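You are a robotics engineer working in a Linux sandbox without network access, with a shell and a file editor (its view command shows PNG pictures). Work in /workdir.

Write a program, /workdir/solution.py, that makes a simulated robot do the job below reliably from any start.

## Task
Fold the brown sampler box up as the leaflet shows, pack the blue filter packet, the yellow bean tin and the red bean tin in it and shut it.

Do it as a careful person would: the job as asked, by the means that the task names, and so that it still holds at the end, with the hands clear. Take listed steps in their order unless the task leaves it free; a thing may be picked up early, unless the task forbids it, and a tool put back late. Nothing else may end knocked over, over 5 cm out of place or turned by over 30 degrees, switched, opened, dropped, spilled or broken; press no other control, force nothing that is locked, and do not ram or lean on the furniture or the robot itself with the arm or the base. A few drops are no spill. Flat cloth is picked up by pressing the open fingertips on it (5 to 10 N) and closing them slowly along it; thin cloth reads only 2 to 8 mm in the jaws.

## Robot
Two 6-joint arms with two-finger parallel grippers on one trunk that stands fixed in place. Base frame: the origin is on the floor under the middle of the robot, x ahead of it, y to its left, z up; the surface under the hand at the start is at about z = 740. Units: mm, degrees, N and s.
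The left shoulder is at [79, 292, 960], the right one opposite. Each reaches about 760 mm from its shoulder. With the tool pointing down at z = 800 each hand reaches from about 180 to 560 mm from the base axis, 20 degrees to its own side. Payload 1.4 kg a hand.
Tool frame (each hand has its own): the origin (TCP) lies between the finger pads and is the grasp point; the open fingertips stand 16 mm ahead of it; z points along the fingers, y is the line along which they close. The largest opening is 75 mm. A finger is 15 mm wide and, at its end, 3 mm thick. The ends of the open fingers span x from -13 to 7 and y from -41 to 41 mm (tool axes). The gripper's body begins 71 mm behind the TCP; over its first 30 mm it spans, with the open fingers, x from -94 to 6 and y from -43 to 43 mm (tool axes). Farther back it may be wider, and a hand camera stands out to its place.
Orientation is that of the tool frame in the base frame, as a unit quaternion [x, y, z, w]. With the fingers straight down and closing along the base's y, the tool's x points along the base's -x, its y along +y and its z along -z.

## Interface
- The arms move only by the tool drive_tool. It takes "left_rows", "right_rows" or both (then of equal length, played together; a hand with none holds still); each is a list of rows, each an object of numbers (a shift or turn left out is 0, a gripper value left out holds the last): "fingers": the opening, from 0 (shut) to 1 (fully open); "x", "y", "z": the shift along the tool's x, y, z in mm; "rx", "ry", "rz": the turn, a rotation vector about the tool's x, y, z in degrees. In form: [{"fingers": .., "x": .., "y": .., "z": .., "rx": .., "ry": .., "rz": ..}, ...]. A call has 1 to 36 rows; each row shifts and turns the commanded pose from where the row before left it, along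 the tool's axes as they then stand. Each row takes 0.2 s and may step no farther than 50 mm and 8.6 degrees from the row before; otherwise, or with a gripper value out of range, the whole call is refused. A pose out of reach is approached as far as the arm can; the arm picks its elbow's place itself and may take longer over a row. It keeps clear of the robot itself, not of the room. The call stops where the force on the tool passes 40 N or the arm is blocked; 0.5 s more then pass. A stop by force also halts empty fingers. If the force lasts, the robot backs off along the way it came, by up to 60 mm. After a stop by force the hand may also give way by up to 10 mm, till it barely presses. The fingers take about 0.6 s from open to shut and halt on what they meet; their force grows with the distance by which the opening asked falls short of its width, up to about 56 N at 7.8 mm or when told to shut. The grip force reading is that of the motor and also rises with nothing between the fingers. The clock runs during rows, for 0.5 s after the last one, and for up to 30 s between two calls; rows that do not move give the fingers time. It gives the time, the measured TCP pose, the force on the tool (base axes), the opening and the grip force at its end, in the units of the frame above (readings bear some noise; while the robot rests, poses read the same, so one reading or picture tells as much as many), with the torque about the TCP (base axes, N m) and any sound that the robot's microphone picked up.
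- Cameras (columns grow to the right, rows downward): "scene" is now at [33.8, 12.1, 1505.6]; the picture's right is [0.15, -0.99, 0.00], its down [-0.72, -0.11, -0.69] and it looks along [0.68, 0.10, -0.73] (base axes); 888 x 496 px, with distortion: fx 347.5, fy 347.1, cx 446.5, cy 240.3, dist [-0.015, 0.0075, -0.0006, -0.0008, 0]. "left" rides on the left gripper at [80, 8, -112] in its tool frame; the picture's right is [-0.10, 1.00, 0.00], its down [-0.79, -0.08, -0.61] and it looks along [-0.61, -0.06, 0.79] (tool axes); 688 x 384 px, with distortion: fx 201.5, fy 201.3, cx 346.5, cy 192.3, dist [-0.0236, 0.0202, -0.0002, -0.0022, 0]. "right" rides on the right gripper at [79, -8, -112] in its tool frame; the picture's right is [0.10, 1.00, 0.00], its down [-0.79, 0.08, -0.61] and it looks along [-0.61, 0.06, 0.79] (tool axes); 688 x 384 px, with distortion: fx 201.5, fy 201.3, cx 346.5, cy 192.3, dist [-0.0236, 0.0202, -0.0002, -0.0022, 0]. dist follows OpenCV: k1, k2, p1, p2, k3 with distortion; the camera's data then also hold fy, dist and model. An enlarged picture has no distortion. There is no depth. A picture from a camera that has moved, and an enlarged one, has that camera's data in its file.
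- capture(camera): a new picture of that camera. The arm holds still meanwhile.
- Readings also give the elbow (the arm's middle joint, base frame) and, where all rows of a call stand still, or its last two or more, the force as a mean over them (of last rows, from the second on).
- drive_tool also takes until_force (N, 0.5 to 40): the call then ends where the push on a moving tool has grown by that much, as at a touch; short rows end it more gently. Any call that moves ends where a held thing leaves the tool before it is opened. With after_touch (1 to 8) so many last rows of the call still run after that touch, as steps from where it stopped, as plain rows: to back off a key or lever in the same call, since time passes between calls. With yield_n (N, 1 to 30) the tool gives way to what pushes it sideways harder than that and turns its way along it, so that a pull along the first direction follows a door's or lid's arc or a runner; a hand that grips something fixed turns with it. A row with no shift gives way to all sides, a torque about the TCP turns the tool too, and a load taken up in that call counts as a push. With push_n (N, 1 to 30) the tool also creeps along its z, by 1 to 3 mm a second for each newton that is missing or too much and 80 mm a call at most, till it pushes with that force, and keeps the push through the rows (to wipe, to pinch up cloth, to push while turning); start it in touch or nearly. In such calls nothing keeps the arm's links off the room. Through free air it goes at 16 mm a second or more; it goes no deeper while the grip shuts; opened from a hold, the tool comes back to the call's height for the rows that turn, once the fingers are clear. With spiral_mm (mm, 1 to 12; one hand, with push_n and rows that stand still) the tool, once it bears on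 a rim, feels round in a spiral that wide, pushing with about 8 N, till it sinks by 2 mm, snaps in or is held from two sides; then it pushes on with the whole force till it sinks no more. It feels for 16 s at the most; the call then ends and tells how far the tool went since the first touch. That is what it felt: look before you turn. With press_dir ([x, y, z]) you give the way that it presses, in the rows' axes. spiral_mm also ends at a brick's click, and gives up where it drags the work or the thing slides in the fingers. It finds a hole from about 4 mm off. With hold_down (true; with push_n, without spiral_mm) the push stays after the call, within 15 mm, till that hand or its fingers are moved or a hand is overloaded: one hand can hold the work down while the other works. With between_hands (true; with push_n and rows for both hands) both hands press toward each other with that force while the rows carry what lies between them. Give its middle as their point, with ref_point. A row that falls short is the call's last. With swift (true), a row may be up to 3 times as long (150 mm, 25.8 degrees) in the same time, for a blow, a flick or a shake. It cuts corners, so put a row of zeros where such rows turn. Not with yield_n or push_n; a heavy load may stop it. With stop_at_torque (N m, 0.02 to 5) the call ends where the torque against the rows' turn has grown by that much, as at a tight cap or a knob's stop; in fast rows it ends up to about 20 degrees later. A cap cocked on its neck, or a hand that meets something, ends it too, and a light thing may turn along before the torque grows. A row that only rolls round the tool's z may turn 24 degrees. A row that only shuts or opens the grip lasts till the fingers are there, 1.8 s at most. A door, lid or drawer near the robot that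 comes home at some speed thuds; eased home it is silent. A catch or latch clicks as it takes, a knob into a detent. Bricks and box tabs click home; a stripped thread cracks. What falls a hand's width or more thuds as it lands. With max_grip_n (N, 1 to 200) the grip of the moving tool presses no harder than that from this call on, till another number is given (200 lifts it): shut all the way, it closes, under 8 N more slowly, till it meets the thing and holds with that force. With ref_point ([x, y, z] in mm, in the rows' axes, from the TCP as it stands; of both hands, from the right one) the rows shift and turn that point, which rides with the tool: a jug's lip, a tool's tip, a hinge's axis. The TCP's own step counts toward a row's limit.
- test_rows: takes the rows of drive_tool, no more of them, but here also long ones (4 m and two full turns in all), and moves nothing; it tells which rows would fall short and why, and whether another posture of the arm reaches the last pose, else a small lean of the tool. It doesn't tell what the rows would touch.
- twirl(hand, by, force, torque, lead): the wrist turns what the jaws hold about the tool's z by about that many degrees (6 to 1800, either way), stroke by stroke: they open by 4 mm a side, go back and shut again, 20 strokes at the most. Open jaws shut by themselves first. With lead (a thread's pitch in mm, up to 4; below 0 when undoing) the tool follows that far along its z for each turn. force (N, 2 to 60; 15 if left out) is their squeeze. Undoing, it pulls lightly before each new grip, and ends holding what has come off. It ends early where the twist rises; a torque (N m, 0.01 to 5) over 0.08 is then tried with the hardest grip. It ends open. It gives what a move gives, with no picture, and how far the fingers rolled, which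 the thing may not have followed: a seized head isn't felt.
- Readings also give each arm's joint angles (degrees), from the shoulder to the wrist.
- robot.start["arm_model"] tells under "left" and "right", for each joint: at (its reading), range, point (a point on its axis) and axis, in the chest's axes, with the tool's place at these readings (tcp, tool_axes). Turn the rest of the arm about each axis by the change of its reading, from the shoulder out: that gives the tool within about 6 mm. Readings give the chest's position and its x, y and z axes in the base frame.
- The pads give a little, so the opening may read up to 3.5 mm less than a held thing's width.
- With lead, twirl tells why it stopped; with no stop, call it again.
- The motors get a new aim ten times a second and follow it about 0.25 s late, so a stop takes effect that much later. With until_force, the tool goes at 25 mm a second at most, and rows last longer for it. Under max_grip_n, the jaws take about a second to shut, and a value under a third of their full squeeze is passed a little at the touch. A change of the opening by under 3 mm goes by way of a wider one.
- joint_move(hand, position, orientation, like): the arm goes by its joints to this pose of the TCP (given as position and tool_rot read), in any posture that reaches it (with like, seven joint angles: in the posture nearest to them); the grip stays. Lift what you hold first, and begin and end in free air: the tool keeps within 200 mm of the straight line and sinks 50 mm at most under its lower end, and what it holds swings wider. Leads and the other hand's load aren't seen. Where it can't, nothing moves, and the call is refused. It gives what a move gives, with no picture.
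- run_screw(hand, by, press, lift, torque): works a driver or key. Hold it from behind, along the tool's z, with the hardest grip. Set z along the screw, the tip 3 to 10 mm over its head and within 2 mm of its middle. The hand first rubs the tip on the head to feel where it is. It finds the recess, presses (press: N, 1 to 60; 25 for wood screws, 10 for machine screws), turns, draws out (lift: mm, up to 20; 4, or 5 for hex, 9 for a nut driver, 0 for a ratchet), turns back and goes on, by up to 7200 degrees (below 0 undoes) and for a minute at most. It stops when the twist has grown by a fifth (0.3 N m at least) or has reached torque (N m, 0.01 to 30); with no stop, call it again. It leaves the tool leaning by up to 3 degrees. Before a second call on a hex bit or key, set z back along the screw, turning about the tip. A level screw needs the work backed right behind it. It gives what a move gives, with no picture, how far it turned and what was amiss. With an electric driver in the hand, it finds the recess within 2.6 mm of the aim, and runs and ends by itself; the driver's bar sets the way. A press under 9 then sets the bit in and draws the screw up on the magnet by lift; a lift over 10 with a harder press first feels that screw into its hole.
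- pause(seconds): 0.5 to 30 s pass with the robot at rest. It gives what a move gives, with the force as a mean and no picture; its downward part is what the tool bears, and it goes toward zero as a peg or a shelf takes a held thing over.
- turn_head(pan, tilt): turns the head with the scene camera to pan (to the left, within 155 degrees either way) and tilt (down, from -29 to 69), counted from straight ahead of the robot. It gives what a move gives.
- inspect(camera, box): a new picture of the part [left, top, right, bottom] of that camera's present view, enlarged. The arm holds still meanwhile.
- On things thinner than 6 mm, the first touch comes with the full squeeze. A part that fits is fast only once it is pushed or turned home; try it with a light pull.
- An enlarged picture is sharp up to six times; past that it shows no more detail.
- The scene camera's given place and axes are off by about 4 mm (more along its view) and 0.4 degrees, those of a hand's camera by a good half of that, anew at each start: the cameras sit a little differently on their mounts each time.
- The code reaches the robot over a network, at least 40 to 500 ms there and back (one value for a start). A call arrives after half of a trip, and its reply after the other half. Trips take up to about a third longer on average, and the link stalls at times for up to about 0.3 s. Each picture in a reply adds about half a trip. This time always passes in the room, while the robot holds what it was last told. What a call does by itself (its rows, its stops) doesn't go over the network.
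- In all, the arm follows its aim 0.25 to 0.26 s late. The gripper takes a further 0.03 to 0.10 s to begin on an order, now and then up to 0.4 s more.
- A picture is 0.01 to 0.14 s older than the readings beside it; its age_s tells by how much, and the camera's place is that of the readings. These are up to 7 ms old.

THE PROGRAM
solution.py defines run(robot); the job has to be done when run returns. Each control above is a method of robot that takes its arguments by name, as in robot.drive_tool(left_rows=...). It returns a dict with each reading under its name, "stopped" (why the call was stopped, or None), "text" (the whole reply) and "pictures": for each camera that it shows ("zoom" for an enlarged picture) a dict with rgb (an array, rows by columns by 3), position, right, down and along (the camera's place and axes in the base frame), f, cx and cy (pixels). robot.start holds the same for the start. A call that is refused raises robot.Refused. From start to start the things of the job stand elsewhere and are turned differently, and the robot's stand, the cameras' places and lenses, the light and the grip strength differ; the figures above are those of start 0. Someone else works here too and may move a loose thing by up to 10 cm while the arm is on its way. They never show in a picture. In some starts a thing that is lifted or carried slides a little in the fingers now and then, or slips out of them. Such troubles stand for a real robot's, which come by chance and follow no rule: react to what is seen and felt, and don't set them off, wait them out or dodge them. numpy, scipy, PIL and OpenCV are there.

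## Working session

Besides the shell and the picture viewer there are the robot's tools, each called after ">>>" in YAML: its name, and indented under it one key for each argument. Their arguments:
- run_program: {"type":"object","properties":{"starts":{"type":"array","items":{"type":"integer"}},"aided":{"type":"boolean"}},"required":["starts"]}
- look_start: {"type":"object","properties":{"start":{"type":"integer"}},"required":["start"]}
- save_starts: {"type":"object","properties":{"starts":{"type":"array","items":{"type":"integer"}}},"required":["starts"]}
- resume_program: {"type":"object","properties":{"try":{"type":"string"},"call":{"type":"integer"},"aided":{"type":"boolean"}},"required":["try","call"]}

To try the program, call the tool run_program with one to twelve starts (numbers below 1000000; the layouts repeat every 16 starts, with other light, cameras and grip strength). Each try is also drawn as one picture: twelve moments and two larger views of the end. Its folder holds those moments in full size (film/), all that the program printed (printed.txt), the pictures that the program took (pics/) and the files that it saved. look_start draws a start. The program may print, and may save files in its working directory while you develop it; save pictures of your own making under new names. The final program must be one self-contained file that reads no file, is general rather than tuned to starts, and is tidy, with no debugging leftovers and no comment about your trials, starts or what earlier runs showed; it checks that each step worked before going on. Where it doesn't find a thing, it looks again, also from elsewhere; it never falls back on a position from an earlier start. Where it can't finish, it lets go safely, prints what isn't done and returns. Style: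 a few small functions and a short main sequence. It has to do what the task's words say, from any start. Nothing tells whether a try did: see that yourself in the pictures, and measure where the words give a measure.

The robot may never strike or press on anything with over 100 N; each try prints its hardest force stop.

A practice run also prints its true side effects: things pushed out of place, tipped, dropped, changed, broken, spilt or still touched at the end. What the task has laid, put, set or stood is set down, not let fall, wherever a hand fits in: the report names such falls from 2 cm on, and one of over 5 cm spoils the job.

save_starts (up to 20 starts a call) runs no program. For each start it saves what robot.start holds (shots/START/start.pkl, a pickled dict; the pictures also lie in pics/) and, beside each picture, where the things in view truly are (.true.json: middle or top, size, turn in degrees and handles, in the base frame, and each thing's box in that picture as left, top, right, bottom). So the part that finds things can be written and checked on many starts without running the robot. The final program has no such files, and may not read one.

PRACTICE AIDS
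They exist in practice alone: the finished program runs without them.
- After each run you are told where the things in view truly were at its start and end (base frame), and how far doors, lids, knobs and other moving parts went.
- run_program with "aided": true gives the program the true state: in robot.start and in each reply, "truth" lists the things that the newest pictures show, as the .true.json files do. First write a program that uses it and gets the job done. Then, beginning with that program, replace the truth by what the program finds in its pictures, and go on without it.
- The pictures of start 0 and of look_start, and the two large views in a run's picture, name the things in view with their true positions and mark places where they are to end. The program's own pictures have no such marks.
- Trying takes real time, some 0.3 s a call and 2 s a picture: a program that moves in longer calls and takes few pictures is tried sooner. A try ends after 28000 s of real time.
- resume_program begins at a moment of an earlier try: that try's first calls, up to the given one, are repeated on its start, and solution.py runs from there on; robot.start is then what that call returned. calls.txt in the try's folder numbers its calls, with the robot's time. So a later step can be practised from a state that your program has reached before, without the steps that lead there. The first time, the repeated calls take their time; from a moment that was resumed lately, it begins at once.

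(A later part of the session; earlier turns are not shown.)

```bash
cd /workdir; ls; ls src tmp; wc -l src/*; cat mk.py
```

```text
__pycache__
build.py
core0.py
core1.py
e1.py
e10.py
e11.py
e12.py
e13.py
e14.py
e2.py
e3.py
e4.py
e5.py
e6.py
e7.py
e8.py
e9.py
lg
lib0.py
lidlog
mk.py
mock.py
pics
runs
shots
solution.py
src
start0
summ.py
tmp
vis0.py
src:
a_arm.py
b_model.py
b_sight.py
b_truth.py
c_steps.py
z_debug.py

tmp:
005_start0.pkl
005_start4.pkl
a.png
a_arm_052.py
b.png
base.py
c_steps_052.py
col.py
data.py
dims.py
dims2.py
ear2.py
ear_geo.py
ev0.py
ev1.py
fit0.png
fit1.png
fit10.png
fit11.png
fit12.png
fit13.png
fit14.png
fit15.png
fit16.png
fit17.png
fit18.png
fit19.png
fit2.png
fit20.png
fit21.png
fit22.png
fit23.png
fit24.png
fit25.png
fit26.png
fit27.png
fit28.png
fit29.png
fit3.png
fit30.png
fit31.png
fit32.png
fit33.png
fit34.png
fit35.png
fit36.png
fit37.png
fit38.png
fit39.png
fit4.png
fit40.png
fit5.png
fit6.png
fit7.png
fit8.png
fit9.png
fitcap.py
geo.py
k.py
kin0.py
lag.py
m1.txt
m2.txt
mock
mont.py
mosaic_raw.png
near.py
probe2.py
reach.py
reach2.py
res.pkl
s53.py
show.py
t1.py
t2.py
t3.py
t4.py
top.py
top2.py
  389 src/a_arm.py
  125 src/b_model.py
  131 src/b_sight.py
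   96 src/b_truth.py
  654 src/c_steps.py
   32 src/z_debug.py
 1427 total
import sys,re
old=open("vis0.py").read()
def fn(n): return re.search(r"^def %s\(.*?(?=^\S|\Z)"%n,old,re.S|re.M)[0]
src="".join(open("src/"+f+".py").read()+"\n" for f in sys.argv[1:])
src=src.replace("#OLDVIS\n",fn("outline_samples")+fn("project")+fn("fit_outline")+"\n")
open("solution.py","w").write(src)
```

```bash
cd /workdir; cat src/a_arm.py
```

```text
"""Fold the sampler box as its leaflet shows, pack the three goods in it and shut it.

Lengths are in mm, angles in degrees, forces in N; poses are 4 x 4 matrices. The box's own frame
has its origin under the middle of the floor panel, x away from the robot and y toward the front wall.
"""
import re
from collections import namedtuple
from functools import lru_cache
from itertools import product

import cv2
import numpy as np
from numpy.linalg import inv, norm
from scipy.optimize import least_squares
from scipy.spatial.transform import Rotation

TABLE = 740.0
SIDE = {"left": 1, "right": -1}
OTHER = {"left": "right", "right": "left"}


class Trouble(Exception):
    """A move or a look did not go as planned; the step may be tried again."""


class GiveUp(Exception):
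    """A step failed too often."""


# ---------------------------------------------------------------- poses

def sin(angle):
    return np.sin(np.radians(angle))


def cos(angle):
    return np.cos(np.radians(angle))


def rx(a):
    return np.array([[1, 0, 0], [0, cos(a), -sin(a)], [0, sin(a), cos(a)]])


def ry(a):
    return np.array([[cos(a), 0, sin(a)], [0, 1, 0], [-sin(a), 0, cos(a)]])


def rz(a):
    return np.array([[cos(a), -sin(a), 0], [sin(a), cos(a), 0], [0, 0, 1]])


def pose_of(rotation, position):
    pose = np.eye(4)
    pose[:3, :3], pose[:3, 3] = rotation, position
    return pose


def on_table(x, y, yaw=0.0):
    return pose_of(rz(yaw), [x, y, TABLE])


def yaw_of(pose):
    return np.degrees(np.arctan2(pose[1, 0], pose[0, 0]))


def twist(v):
    """The pose given by a shift and a rotation vector."""
    return pose_of(Rotation.from_rotvec(v[3:], degrees=True).as_matrix(), v[:3])


def untwist(pose):
    return np.r_[pose[:3, 3], Rotation.from_matrix(pose[:3, :3]).as_rotvec(degrees=True)]


def apply(pose, points):
    return np.asarray(points) @ pose[:3, :3].T + pose[:3, 3]


def shifted(pose, by):
    return pose_of(pose[:3, :3], pose[:3, 3] + by)


def raised(pose, by):
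    return shifted(pose, [0, 0, by])


def apart(a, b):
    """Distance and angle between two poses."""
    v = untwist(inv(a) @ b)
    return norm(v[:3]), norm(v[3:])


def between(a, b, count):
    """Evenly spaced poses from just after a up to b."""
    v = untwist(inv(a) @ b)
    return [a @ twist(v * (i + 1) / count) for i in range(count)]


# ---------------------------------------------------------------- one arm

TIP = np.array([0, 0, 16.0])
WRIST = np.array([-44, 0, -166.3])
CAMERA = np.array([85, 0, -122.0])
CORNERS = np.array([[x, y, -86.0] for x in (-94, 6) for y in (-43, 43)])  # of the gripper's body
FLANGE = ry(90)
LOW = np.array([-148, -88, 2, -88, 2, -118.0])
HIGH = np.array([173, 118, 175, 88, 178, 118.0])
STIFFNESS = np.array([350, 350, 400, 15, 15, 12.0])  # of the joints, N m per radian
SAG = 0.065  # bend that the motors do not read, degrees per N m

Aim = namedtuple("Aim", "pose wrench width")


def aim(pose, force=(0, 0, 0), at=TIP, width=None):
    """A waypoint: a pose, the force to be put on the work at a point of the tool, and an opening."""
    return Aim(pose, np.r_[force, np.cross(pose[:3, :3] @ at, force) / 1000], width)


def tool(point, z, x, lean=0, at=TIP):
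    """The tool pose with its point `at` on `point`; a negative lean tips it toward its camera."""
    z = np.array(z) / norm(z)
    x = x - z * (z @ x)
    x = x / norm(x)
    rotation = np.column_stack([x, np.cross(z, x), z]) @ ry(lean)
    return pose_of(rotation, point - rotation @ at)


def read_pose(reading, hand):
    return pose_of(Rotation.from_quat(reading[hand + "_tool_rot"]).as_matrix(), reading[hand + "_position"])


class Arm:
    """Kinematics of one soft arm, and what it was last told."""

    def __init__(self, hand, reading):
        self.side = SIDE[hand]
        self.base = np.array([60, 300.0 * self.side, 960])
        self.error = np.zeros(15)  # joint offsets, shift of the base, twist of the camera
        self.sent = read_pose(reading, hand)
        self.goal = aim(self.true_pose(self.sent))
        self.mount = inv(self.sent) @ camera_pose(reading["pictures"][hand])
        self.plate = 165  # front edge of the plate that carries the arms
        self.holding = None

    def links(self, q):
        """The tool's pose, and a point on each joint's axis with that axis."""
        turn = rz(-self.side * q[0])
        upper = turn @ ry(q[1])
        fore = upper @ ry(q[2] - 90)
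        pitch = fore @ ry(q[3])
        swing = pitch @ rz(self.side * (q[4] - 90))
        roll = swing @ rx(-self.side * q[5])
        points = np.cumsum([self.base, turn @ [20, 0, 0], upper @ [0, 0, 264], fore @ [245, 0, 60],
                            pitch @ [74, 0, 0], np.zeros(3)], axis=0)
        axes = np.array([[0, 0, -self.side], *[turn[:, 1]] * 3, self.side * pitch[:, 2], -self.side * swing[:, 0]])
        return pose_of(roll @ FLANGE, points[5] - roll @ FLANGE @ WRIST), points, axes

    def joints(self, pose):
        """Joint angles for a pose, or None if it is too far."""
        x, y, z = apply(pose, WRIST) - self.base
        heading = np.degrees(np.arctan2(y, x))
        local = rz(-heading) @ pose[:3, :3] @ FLANGE.T
        swing = np.degrees(np.arcsin(np.clip(local[1, 0], -1, 1)))
        pitch = np.degrees(np.arctan2(-local[2, 0], local[0, 0]))
        rest = (ry(pitch) @ rz(swing)).T @ local
        out, z = np.hypot(x, y) - 20 - 74 * cos(pitch), z + 74 * sin(pitch)
        fore = np.hypot(245, 60)
        bend = (out ** 2 + z ** 2 - 264 ** 2 - fore ** 2) / (2 * 264 * fore)
        if abs(bend) > 1:
            return None
        shoulder = np.degrees(np.arctan2(out, z) - np.arctan2(fore * np.sqrt(1 - bend ** 2), 264 + fore * bend))
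        elbow = np.degrees(np.arccos(bend) + np.arctan2(60, 245))
        return np.array([-self.side * heading, shoulder, elbow, (pitch - shoulder - elbow + 270) % 360 - 180,
                         self.side * swing + 90, -self.side * np.degrees(np.arctan2(rest[2, 1], rest[1, 1]))])

    def torques(self, q, wrench=np.zeros(6)):
        """Joint torques from the arm's own weight, and those that a wrench at the tool takes."""
        pose, points, axes = self.links(q)
        centres = np.array([points[1:3].mean(0), points[2:4].mean(0), points[4], points[4] + 30 * pose[:3, 2],
                            apply(pose, [-34, 0, -86])])
        weights = np.outer([1.5, 1.0, 0.45, 0.4, 0.65], [0, 0, -9.81])
        moments = np.cross(centres - points[:, None], weights) / 1000
        own = np.triu(np.einsum("jkc,jc->jk", moments, axes), -1).sum(1)
        return own, (axes * (np.cross(pose[:3, 3] - points, wrench[:3]) / 1000 + wrench[3:])).sum(1)

    def true_pose(self, read, wrench=np.zeros(6), error=None):
        """Where the tool really is when the motors read this pose and it bears this wrench."""
        error = self.error if error is None else error
        q = self.joints(read)
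        if q is None:
            return read
        return shifted(self.links(q + error[:6] + SAG * sum(self.torques(q, wrench)))[0], error[6:9])

    def order(self, pose, wrench=np.zeros(6)):
        """The joint angles to ask for so that the tool really gets to the pose and exerts the wrench."""
        q = self.joints(shifted(pose, -self.error[6:9]))
        if q is None:
            return None
        own, work = self.torques(q, wrench)
        return q - self.error[:6] - SAG * (own - work) + np.degrees(work / STIFFNESS)

    def room(self, pose):
        """How far a pose keeps from the joints' limits and from the robot's plate, in degrees or the like."""
        q = self.order(pose)
        if q is None:
            return -99
        ahead = apply(pose, [WRIST, CAMERA, *CORNERS])[:, 0] - self.plate - [35, 20, 15, 15, 15, 15]
        return min((q - LOW).min(), (HIGH - q).min(), q[2] - 25, ahead.min() / 3)

    def within_reach(self, pose):
        """The pose, tipped outward about the fingertips as far as the arm needs."""
        tip = apply(pose, TIP)
        axis = np.cross([0, 0, -1], tip - self.base)
        for angle in range(70):
            rotation = twist(np.r_[0, 0, 0, axis / norm(axis) * angle])[:3, :3] @ pose[:3, :3]
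            tipped = pose_of(rotation, tip - rotation @ TIP)
            q = self.joints(shifted(tipped, -self.error[6:9]))
            if q is not None and q[2] - self.error[2] > 28 and q[3] - self.error[3] < 86:
                return tipped
        raise Trouble("a pose is out of reach")

    def command(self, pose, wrench=np.zeros(6)):
        q = np.clip(self.order(self.within_reach(pose), wrench), LOW + 1.5, HIGH - 1.5)
        return self.links(q)[0], q

    def plan(self, way, step, turn):
        """Commanded poses and openings along a way of Aims, plain poses and plain openings."""
        stations = []
        for goal in way if isinstance(way, list) else [way]:
            last = self.goal
            if isinstance(goal, np.ndarray):
                goal = aim(goal)
            elif not isinstance(goal, Aim):
                goal = last._replace(width=goal)
            far, angle = apart(last.pose, goal.pose)
            count = int(max(1, np.ceil(far / step), np.ceil(angle / turn), abs(goal.wrench - last.wrench)[:3].max() / 5))
            for i, pose in enumerate(between(last.pose, goal.pose, count)):
                wrench = last.wrench + (goal.wrench - last.wrench) * (i + 1) / count
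                stations.append((self.command(pose, wrench)[0], goal.width if i == 0 else None))
            self.goal = goal
        return stations

    def rows(self, pose, width, count):
        """The rows that lead from the pose last sent to this one."""
        rows = []
        for station in between(self.sent, pose, count):
            rows.append(dict(zip(("x", "y", "z", "rx", "ry", "rz"), untwist(inv(self.sent) @ station).tolist())))
            self.sent = station
        if width is not None:
            rows[0]["fingers"] = float(np.clip(width / 75, 0, 1))
        return rows


# ---------------------------------------------------------------- both arms

FULL_GRIP = 200


class Bot:
    """The robot's moves, in true poses."""

    def __init__(self, robot):
        self.robot = robot
        self.reading = robot.start
        self.arms = {hand: Arm(hand, robot.start) for hand in SIDE}
        self.clicks = 0

    def call(self, control, **arguments):
        try:
            reply = getattr(self.robot, control)(**arguments)
        except self.robot.Refused as refusal:
            raise Trouble(f"{control} was refused: {refusal}") from None
        if "left_position" in reply:
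            self.reading = reply
        self.clicks += "".join(re.findall(r"heard:.*", reply["text"])).count("click")
        return reply

    def pose(self, hand):
        wrench = np.r_[self.reading[hand + "_ft_force"], self.reading[hand + "_torque"]]
        return self.arms[hand].true_pose(read_pose(self.reading, hand), wrench * (norm(wrench[:3]) > 5))

    def goal(self, hand):
        return self.arms[hand].goal.pose

    def width(self, hand):
        return self.reading[hand + "_grip_width"]

    def miss(self, hand):
        """How far the fingertips are from where they should be."""
        return norm(apply(self.pose(hand), TIP) - apply(self.goal(hand), TIP))

    def go(self, step=30, turn=8, grip=None, **ways):
        """Play a way for one hand or both. Raises Trouble if a hand is stopped or cannot get there."""
        plans = {hand: self.arms[hand].plan(way, step, turn) for hand, way in ways.items()}
        options = {} if grip is None else {"max_grip_n": float(grip)}
        total, done, hitches = max(map(len, plans.values())), 0, 0
        while done < total:
            rows, ends = self.batch(plans, done, total)
            reply = self.call("drive_tool", **rows, **options)
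            why, done = reply["stopped"] or "", ends[-1]
            if not why and "out of reach" not in reply["text"]:
                continue
            for hand in SIDE if why else list(plans):
                plans.setdefault(hand, [(self.arms[hand].sent, None)])
                self.arms[hand].sent = read_pose(reply, hand)
                self.arms[hand].plate += 4 * ("robot's body" in reply["text"])
            row = re.search(r"row (\d+)", why)
            done = min(ends[min(int(row[1]), len(ends)) - 1] if row else done, total - 1)
            hitches += 1 if why else 3
            if hitches > 5 or ("left the tool" not in why and any(hand + " hand" in why for hand in ways)):
                for hand in plans:
                    self.arms[hand].goal = aim(self.pose(hand))
                raise Trouble(why or "a hand fell short")

    def batch(self, plans, done, total):
        """One call's worth of rows, and for each row the number of stations that it completes."""
        rows, ends = {hand + "_rows": [] for hand in plans}, []
        while done < total and len(ends) < 30:
            stations = {hand: plan[min(done, len(plan) - 1)] for hand, plan in plans.items()}
            count = 1 + int(max(max(np.divide(apart(self.arms[hand].sent, pose), (49, 8.5)))
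                                for hand, (pose, _) in stations.items()))
            for hand, (pose, width) in stations.items():
                rows[hand + "_rows"] += self.arms[hand].rows(pose, width, count)
            done += 1
            ends += [done] * count
        return rows, ends

    def lift(self, hand, height):
        """Bring the fingertips up to at least this height over the table."""
        short = TABLE + height - apply(self.goal(hand), TIP)[2]
        if short > 5:
            self.go(**{hand: raised(self.goal(hand), short)})

    def travel(self, hand, pose, height):
        """Go to above the pose, keeping the fingertips this high over the table."""
        arm = self.arms[hand]
        self.lift(hand, height)
        pose = arm.within_reach(raised(pose, max(0, TABLE + height - apply(pose, TIP)[2])))
        sent, q = arm.command(pose)
        try:
            reply = self.call("joint_move", hand=hand, position=sent[:3, 3].tolist(), like=np.insert(q, 2, 0).tolist(),
                              orientation=Rotation.from_matrix(sent[:3, :3]).as_quat().tolist())
        except Trouble:
            return self.go(**{hand: pose})
        arm.sent, arm.goal = sent, aim(pose)
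        if reply["stopped"]:
            arm.sent, arm.goal = read_pose(reply, hand), aim(self.pose(hand))
            raise Trouble(reply["stopped"])

    def land(self, hand, pose):
        """Feel downward for the surface under the pose; gives how much higher than thought it is."""
        for depth in range(3, 14, 2):
            self.go(**{hand: raised(pose, -depth)}, step=4)
            if self.reading[hand + "_ft_force"][2] > 5:
                break
        return self.pose(hand)[2, 3] - pose[2, 3]

    def let_go(self, hand):
        """End a hold and lift the hand off the work."""
        arm, pose = self.arms[hand], self.goal(hand)
        if arm.holding:
            opening = [35, 35] if arm.holding == "clamp" else []
            behind = raised(pose, 80) if opening else shifted(raised(pose, 6), -85 * pose[:3, 2])
            arm.holding = None
            self.go(**{hand: [pose, *opening, behind, shifted(behind, [-20, 50 * arm.side, 45])]},
                    step=40, grip=FULL_GRIP)

    def park(self, hand):
        rest = tool([250, 480 * SIDE[hand], TABLE + 250], [0, 0, -1], [-1, 0, 0])
        self.let_go(hand)
        if apart(self.goal(hand), rest)[0] > 20:
            self.travel(hand, rest, 110)

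    def back_off(self):
        """Let go of whatever is held, wherever the hands are, and park them."""
        for hand in ("right", "left"):
            self.arms[hand].holding = None
            for _ in range(3):
                try:
                    pose, opening = self.goal(hand), min(75, self.width(hand) + 20)
                    if apply(pose, TIP)[2] < TABLE + 230:
                        self.go(**{hand: [pose, opening, opening, shifted(pose, -30 * pose[:3, 2] + [0, 0, 30])]},
                                grip=FULL_GRIP)
                    self.park(hand)
                    break
                except Trouble:
                    continue
```

```bash
cd /workdir; cat src/b_model.py src/b_sight.py
```

```text
# ---------------------------------------------------------------- the box's shape

CARD = 2.8
Panel = namedtuple("Panel", "parent crease outline")


def cut_panels():
    """Each panel's parent, a frame on the crease between them, and its outline, all on the flat blank."""
    def panel(parent, x, y, heading, outline):
        return Panel(parent, pose_of(rz(heading), [x, y, CARD / 2]), np.array(outline, float))

    def across(parent, y, *half):
        return panel(parent, 0, y, 90 * np.sign(y), [*half, *[(-a, b) for a, b in half[::-1]]])

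    panels = {"floor": across(None, 0, (86.5, 91.5), (86.5, -91.5)),
              "front wall": across("floor", 91.5, (87.6, 144.5), (87.6, 91.5)),
              "wall top": across("front wall", 144.5, (83.5, 151.5), (83.5, 144.5)),
              "inner wall": across("wall top", 151.5, (81, 201.8), (83.5, 151.5)),
              "back wall": across("floor", -91.5, (86.5, -91.5), (86.5, -144.6)),
              "lid": across("back wall", -144.6, (82.7, -144.6), (82.7, -316.5)),
              "lid flap": across("lid", -316.5, (77, -316.5), (65.5, -360.6))}
    wall = np.array([(86.5, 88.2), (139.4, 88.2), (139.4, -88.2), (86.5, -88.2)])
    ear = np.array([(89.8, 147.3), (128, 147.3), (137.7, 127.5), (137.7, 88.2), (89.8, 88.2)])
    wing = np.array([(82, -150.6), (91, -152.3), (99.7, -158), (108.7, -168), (117.7, -182), (126.7, -199.6),
                     (126.7, -292), (82, -309.3)])
    tab = np.array([(31.5, 204.6), (63, 204.6), (64.7, 201.8), (30, 201.8)])
    for side, s in (("near", -1), ("far", 1)):
        panels[side + " wall"] = panel("floor", 86.5 * s, 0, 90 - 90 * s, wall * [s, 1])
        panels[side + " front ear"] = panel(side + " wall", 0, 88.2, 90, ear * [s, 1])
        panels[side + " back ear"] = panel(side + " wall", 0, -88.2, -90, ear * [s, -1])
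        panels[side + " wing"] = panel("lid", 82 * s, 0, 90 - 90 * s, wing * [s, 1])
        panels[side + " tab"] = panel("inner wall", 0, 201.4, 90, tab * [s, 1])
    return panels


PANELS = cut_panels()


@lru_cache(1000)
def bent(name, angle):
    """What bending its crease does to a panel; the bend takes up a little of the card."""
    crease = PANELS[name].crease
    return crease @ pose_of(ry(-angle), ry(-angle) @ [-abs(angle) / 60, 0, 0]) @ inv(crease)


def panel_poses(box, angles):
    """What takes each panel from the flat blank to its place in the folded box."""
    poses = {None: box}
    for name, panel in PANELS.items():
        poses[name] = poses[panel.parent] @ bent(name, angles[name])
    return np.array([poses[name] for name in PANELS])


def cut_rim():
    """Short pieces of the rims of all panels, running anticlockwise round each face.

    Each has its panel's number, that of the panel whose crease it lies on (or 0), its face, and its two ends.
    """
    outlines, pieces = [panel.outline.astype("f4") for panel in PANELS.values()], []
    for number, outline in enumerate(outlines):
        outline = outline[::int(np.sign(cv2.contourArea(outline, True)))]
        for a, b in zip(outline, np.roll(outline, -1, axis=0)):
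            points, outward = np.linspace(a, b, round(1.5 * norm(b - a) ** 0.5) + 1), (b - a)[::-1] * [1, -1] / norm(b - a)
            for p, q in zip(points, points[1:]):
                joint = max([max(number, other) for other, polygon in enumerate(outlines)
                             if cv2.pointPolygonTest(polygon, tuple((p + q) / 2 + 1.5 * outward), False) > 0], default=0)
                pieces += [(number, joint, 1, [(*p, CARD, 1), (*q, CARD, 1)]), (number, joint, -1, [(*q, 0, 1), (*p, 0, 1)])]
    return np.array(pieces, dtype=[("panel", int), ("joint", int), ("face", int), ("ends", float, (2, 4))])


def placed(poses, rim):
    return rim["ends"] @ poses[:, :3].transpose(0, 2, 1)[rim["panel"]]


RIM = cut_rim()
OUTLINES = np.array([np.c_[np.pad(outline, ((0, 8 - len(outline)), (0, 0)), "edge"), [CARD / 2] * 8]
                     for _, _, outline in PANELS.values()])


def panel_corners(poses):
    return OUTLINES @ poses[:, :3, :3].transpose(0, 2, 1) + poses[:, None, :3, 3]


def hidden(poses, points):
    """Which points lie behind a panel, as seen from the origin."""
    corners, normals = panel_corners(poses), poses[:, :3, 2]
    sides = np.cross(corners, np.roll(corners, -1, axis=1))
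    sides *= np.sign((sides.sum(1) * corners[:, 0]).sum(1))[:, None, None]
    depths = (normals * corners[:, 0]).sum(1)[:, None]
    behind = (normals @ points.T - depths) * np.sign(depths) > 0.3
    return (behind & (sides @ points.T >= 0).all(1)).any(0)


def visible_rim(box, angles):
    """The pieces of rim that show from the origin, and for each the side on which its panel ends, or 0."""
    poses = panel_poses(box, angles)
    rim = RIM[(RIM["joint"] == 0) | (np.array([angles[name] for name in PANELS])[RIM["joint"]] * RIM["face"] < -30)]
    ends, faces = placed(poses, rim), poses[rim["panel"], :3, 2] * rim["face"][:, None]
    points, cuts = ends.mean(1), np.cross(ends[:, 1] - ends[:, 0], faces)
    shown = (points[:, 2] > 30 + norm(points[:, :2], axis=1) / 2.5) & ~hidden(poses, points)
    return rim[shown], (np.sign((cuts * points).sum(1)) - np.sign((faces * points).sum(1)))[shown] / 2


# ---------------------------------------------------------------- pictures

def camera_pose(picture):
    u, _, v = np.linalg.svd(np.column_stack([picture["right"], picture["down"], picture["along"]]))
    return pose_of(u @ v, picture["position"])


def project(picture, points):
    """The pixels of points that are given in the camera's frame."""
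    x, y = points[..., 0] / points[..., 2], points[..., 1] / points[..., 2]
    if "dist" in picture:
        (k1, k2, p1, p2, k3), r2 = picture["dist"], np.minimum(x * x + y * y, 9)
        radial = 1 + r2 * (k1 + r2 * (k2 + r2 * k3))
        x, y = x * radial + 2 * p1 * x * y + p2 * (r2 + 2 * x * x), y * radial + p1 * (r2 + 2 * y * y) + 2 * p2 * x * y
    return np.stack([x * picture["f"] + picture["cx"], y * picture.get("fy", picture["f"]) + picture["cy"]], -1)


def sample(image, pixels):
    return cv2.remap(image, np.atleast_2d(pixels[..., 0]).astype("f4"), np.atleast_2d(pixels[..., 1]).astype("f4"),
                     cv2.INTER_LINEAR)


def tone_of(rgb):
    """How orange each pixel is. Wood is about 0.5 above the card in this, and grey about 0.5 below."""
    light = np.log(cv2.GaussianBlur(rgb.astype("f4"), (0, 0), 0.8) + 8)
    return light[..., 0] - light[..., 2]


def filled(shape, polygons):
    image = np.zeros(shape, "f4")
    for polygon in np.round(polygons[np.isfinite(polygons[:, 0, 0])] * 8).astype("i4"):
        cv2.fillConvexPoly(image, polygon, 1, shift=3)
    return image

K=dict(w=.1,l=.03,e0=.25,sig=.8,area=.005,inner=.5,lo=.1,hi=.4,fs=.5,reach=2.5)
class Sight:
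    """A picture, prepared for comparing it with the box. Panels whose angle is NaN are left out."""

    def __init__(self, picture, camera, card_tone):
        self.picture, self.eye, self.from_base = picture, camera[:3, 3], inv(camera)
        tone = tone_of(picture["rgb"]) - card_tone
        wood = np.clip((tone - K["lo"]) / (K["hi"]-K["lo"]), 0, 1)
        self.known = 1 - cv2.dilate(cv2.erode((tone < -0.28).astype("f4"), np.ones((3, 3))), np.ones((9, 9)))
        self.card = (1 - 2 * wood) * self.known
        light = np.log(cv2.GaussianBlur(picture["rgb"].astype("f4").mean(2), (0, 0), K["sig"]) + 20)
        inland = 1 - cv2.dilate(wood, np.ones((3, 3)))
        self.slopes = np.dstack([*(cv2.GaussianBlur(slope, (0, 0), 0.7) / K["w"] for slope in np.gradient(wood)),
                                 *(slope * inland / K["l"] for slope in np.gradient(light))])

    def from_above(self, image, xs, ys, height=0):
        """An image of the picture's size, redrawn on a level grid."""
        grid = np.stack(np.meshgrid(xs, ys, [TABLE + height], indexing="ij"), -1)[:, :, 0]
        return sample(image, project(self.picture, apply(self.from_base, grid)))

    def search(self, box, angles, reach, turns):
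        """The pose within this reach and among these turns at which the box's silhouette matches best."""
        span = np.arange(-390 - reach, 391 + reach, 3)
        view, matches = self.from_above(self.card, box[0, 3] + span, box[1, 3] + span), []
        for turned in (box @ pose_of(rz(turn), 0) for turn in turns):
            rays = panel_corners(panel_poses(turned, angles)) - self.eye
            corners = self.eye + rays * (TABLE - self.eye[2]) / rays[..., 2:] - box[:3, 3]
            shape = filled((261, 261), corners[..., 1::-1] / 3 + 130)
            _, best, _, at = cv2.minMaxLoc(cv2.matchTemplate(view, shape - cv2.blur(shape, (9, 9)), cv2.TM_CCORR))
            matches.append((best, shifted(turned, [3 * at[1] - reach, 3 * at[0] - reach, 0])))
        return max(matches, key=lambda match: match[0])[1]

    def pixels(self, box, angles, rim):
        return project(self.picture, placed(panel_poses(self.from_base @ box, angles), rim))

    def edges(self, box, angles, offsets, mask):
        """The visible rim, its pixels and normals, and how much of an edge lies at each offset from it."""
        rim, sides = visible_rim(self.from_base @ box, angles)
        ends = self.pixels(box, angles, rim)
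        normals = (ends[:, 1] - ends[:, 0])[:, ::-1] * [-1, 1]
        normals /= norm(normals, axis=1)[:, None] + 1e-9
        points = ends.mean(1)[:, None] + offsets[:, None] * normals[:, None]
        wood, light = np.moveaxis((sample(self.slopes, points).reshape(*points.shape, 2) * normals[:, None, None, ::-1]).sum(3), 2, 0)
        steep = np.maximum(wood * sides[:, None], 0) + abs(light)
        weights = sample(mask, ends.mean(1)).T * np.where(sides, 1, K["inner"])[:, None]
        return rim, points, normals, (steep / (steep + 1) - K["e0"]) * weights

    def unexplained(self, box, angles):
        """Where the picture shows neither the robot nor a rim of the box's known panels."""
        ends = self.pixels(box, angles, visible_rim(self.from_base @ box, angles)[0])
        return cv2.polylines(self.known.copy(), ends.round().astype("i4"), False, 0, 3)

    def score(self, box, angles, mask):
        """How well the box's rims lie on edges of the picture, and its silhouette on card."""
        corners = project(self.picture, panel_corners(panel_poses(self.from_base @ box, angles)))
        return (self.edges(box, angles, np.array([-0.7, 0, 0.7]), mask)[3].max(1).sum()
                + K["area"] * np.vdot(self.card, filled(self.card.shape, corners)))

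    def snap(self, state, spreads, reaches):
        """The state, a function of some values with these spreads, whose rims lie best on the nearest edges."""
        values = np.zeros(len(spreads))
        for reach in reaches:
            offsets = np.arange(-reach, reach + 0.1, 0.25 if reach < 5 else 1)
            rim, points, normals, strength = self.edges(*state(values), offsets, self.known)
            targets, weights = points[np.arange(len(rim)), strength.argmax(1)], np.maximum(strength.max(1), 0)

            def misses(values):
                return ((self.pixels(*state(values), rim).mean(1) - targets) * normals).sum(1)

            miss = misses(values)
            slopes = np.column_stack([(misses(values + step) - miss) / 0.01 for step in 0.01 * np.eye(len(values))])
            change, scale, stiffness = 0 * values, max(K["fs"], reach / 6), np.diag(1.0 / np.square(spreads))
            for width in scale * np.array([6, 3, 2, 1, 1, 1]):
                weighted = slopes.T * weights / (1 + ((miss + slopes @ change) / width) ** 2)
                change = -np.linalg.solve(weighted @ slopes + stiffness, weighted @ miss + stiffness @ values)
            values = values + change
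        self.support = ((abs(miss) < 1) & (weights > 0.1)).sum()
        return state(values)


def varied(box, angles, names):
    """The box's state as a function of its shift and turn on the table and of changes of the named angles."""
    return lambda values: (box @ pose_of(rz(values[2]), [*values[:2], 0]),
                           angles | {name: angles[name] + change for name, change in zip(names, values[3:])})


def climb(score, angles, names, steps):
    """The nearby angles with the best score, sought along each named one with ever shorter steps."""
    best = score(angles)
    for step, name, sign in product(steps, names, (1, -1)):
        while (trial := score(moved := angles | {name: angles[name] + sign * step})) > best:
            angles, best = moved, trial
    return angles


def guesses(name):
    """Angles that a panel and those which move with it may have after it was worked on."""
    if name == "front wall":
        return [{name: a, "wall top": 0.45 * b, "inner wall": 0.55 * b} for a in range(0, 91, 6) for b in range(20, 181, 20)]
    if name == "inner wall":
        return [{"wall top": 0.2 * a, name: 0.8 * a} for a in range(0, 45, 2)]
    if name == "lid":
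        return [{"back wall": a, name: b} for a in range(0, 91, 10) for b in range(0, 91, 10)]
    return [{name: a} for a in np.arange(-60 if "ear" in name else 0, 110, 2)]


def track(sight, box, angles, names):
    """The box's state in the picture, given about where it stands and which panels may have moved."""
    loose = [key for name in names for key in guesses(name)[0]]
    angles = angles | dict.fromkeys(loose, np.nan)
    box = sight.search(box, angles, 30, np.arange(-6, 7, 1.5))
    box, _ = sight.snap(varied(box, angles, []), [10, 10, 3], (6, 4, 2.5))
    for name in names:
        mask = sight.unexplained(box, angles)
        guess = max(guesses(name), key=lambda guess: sight.score(box, angles | guess, mask))
        angles = angles | guess
        if len(guess) > 1:
            angles = climb(lambda angles: sight.score(box, angles, mask), angles, guess, (5, 5, 2.5, 2.5, 1))
    return sight.snap(varied(box, angles, loose), [3, 3, 1] + [3] * len(loose), (K["reach"], 1.5))
```

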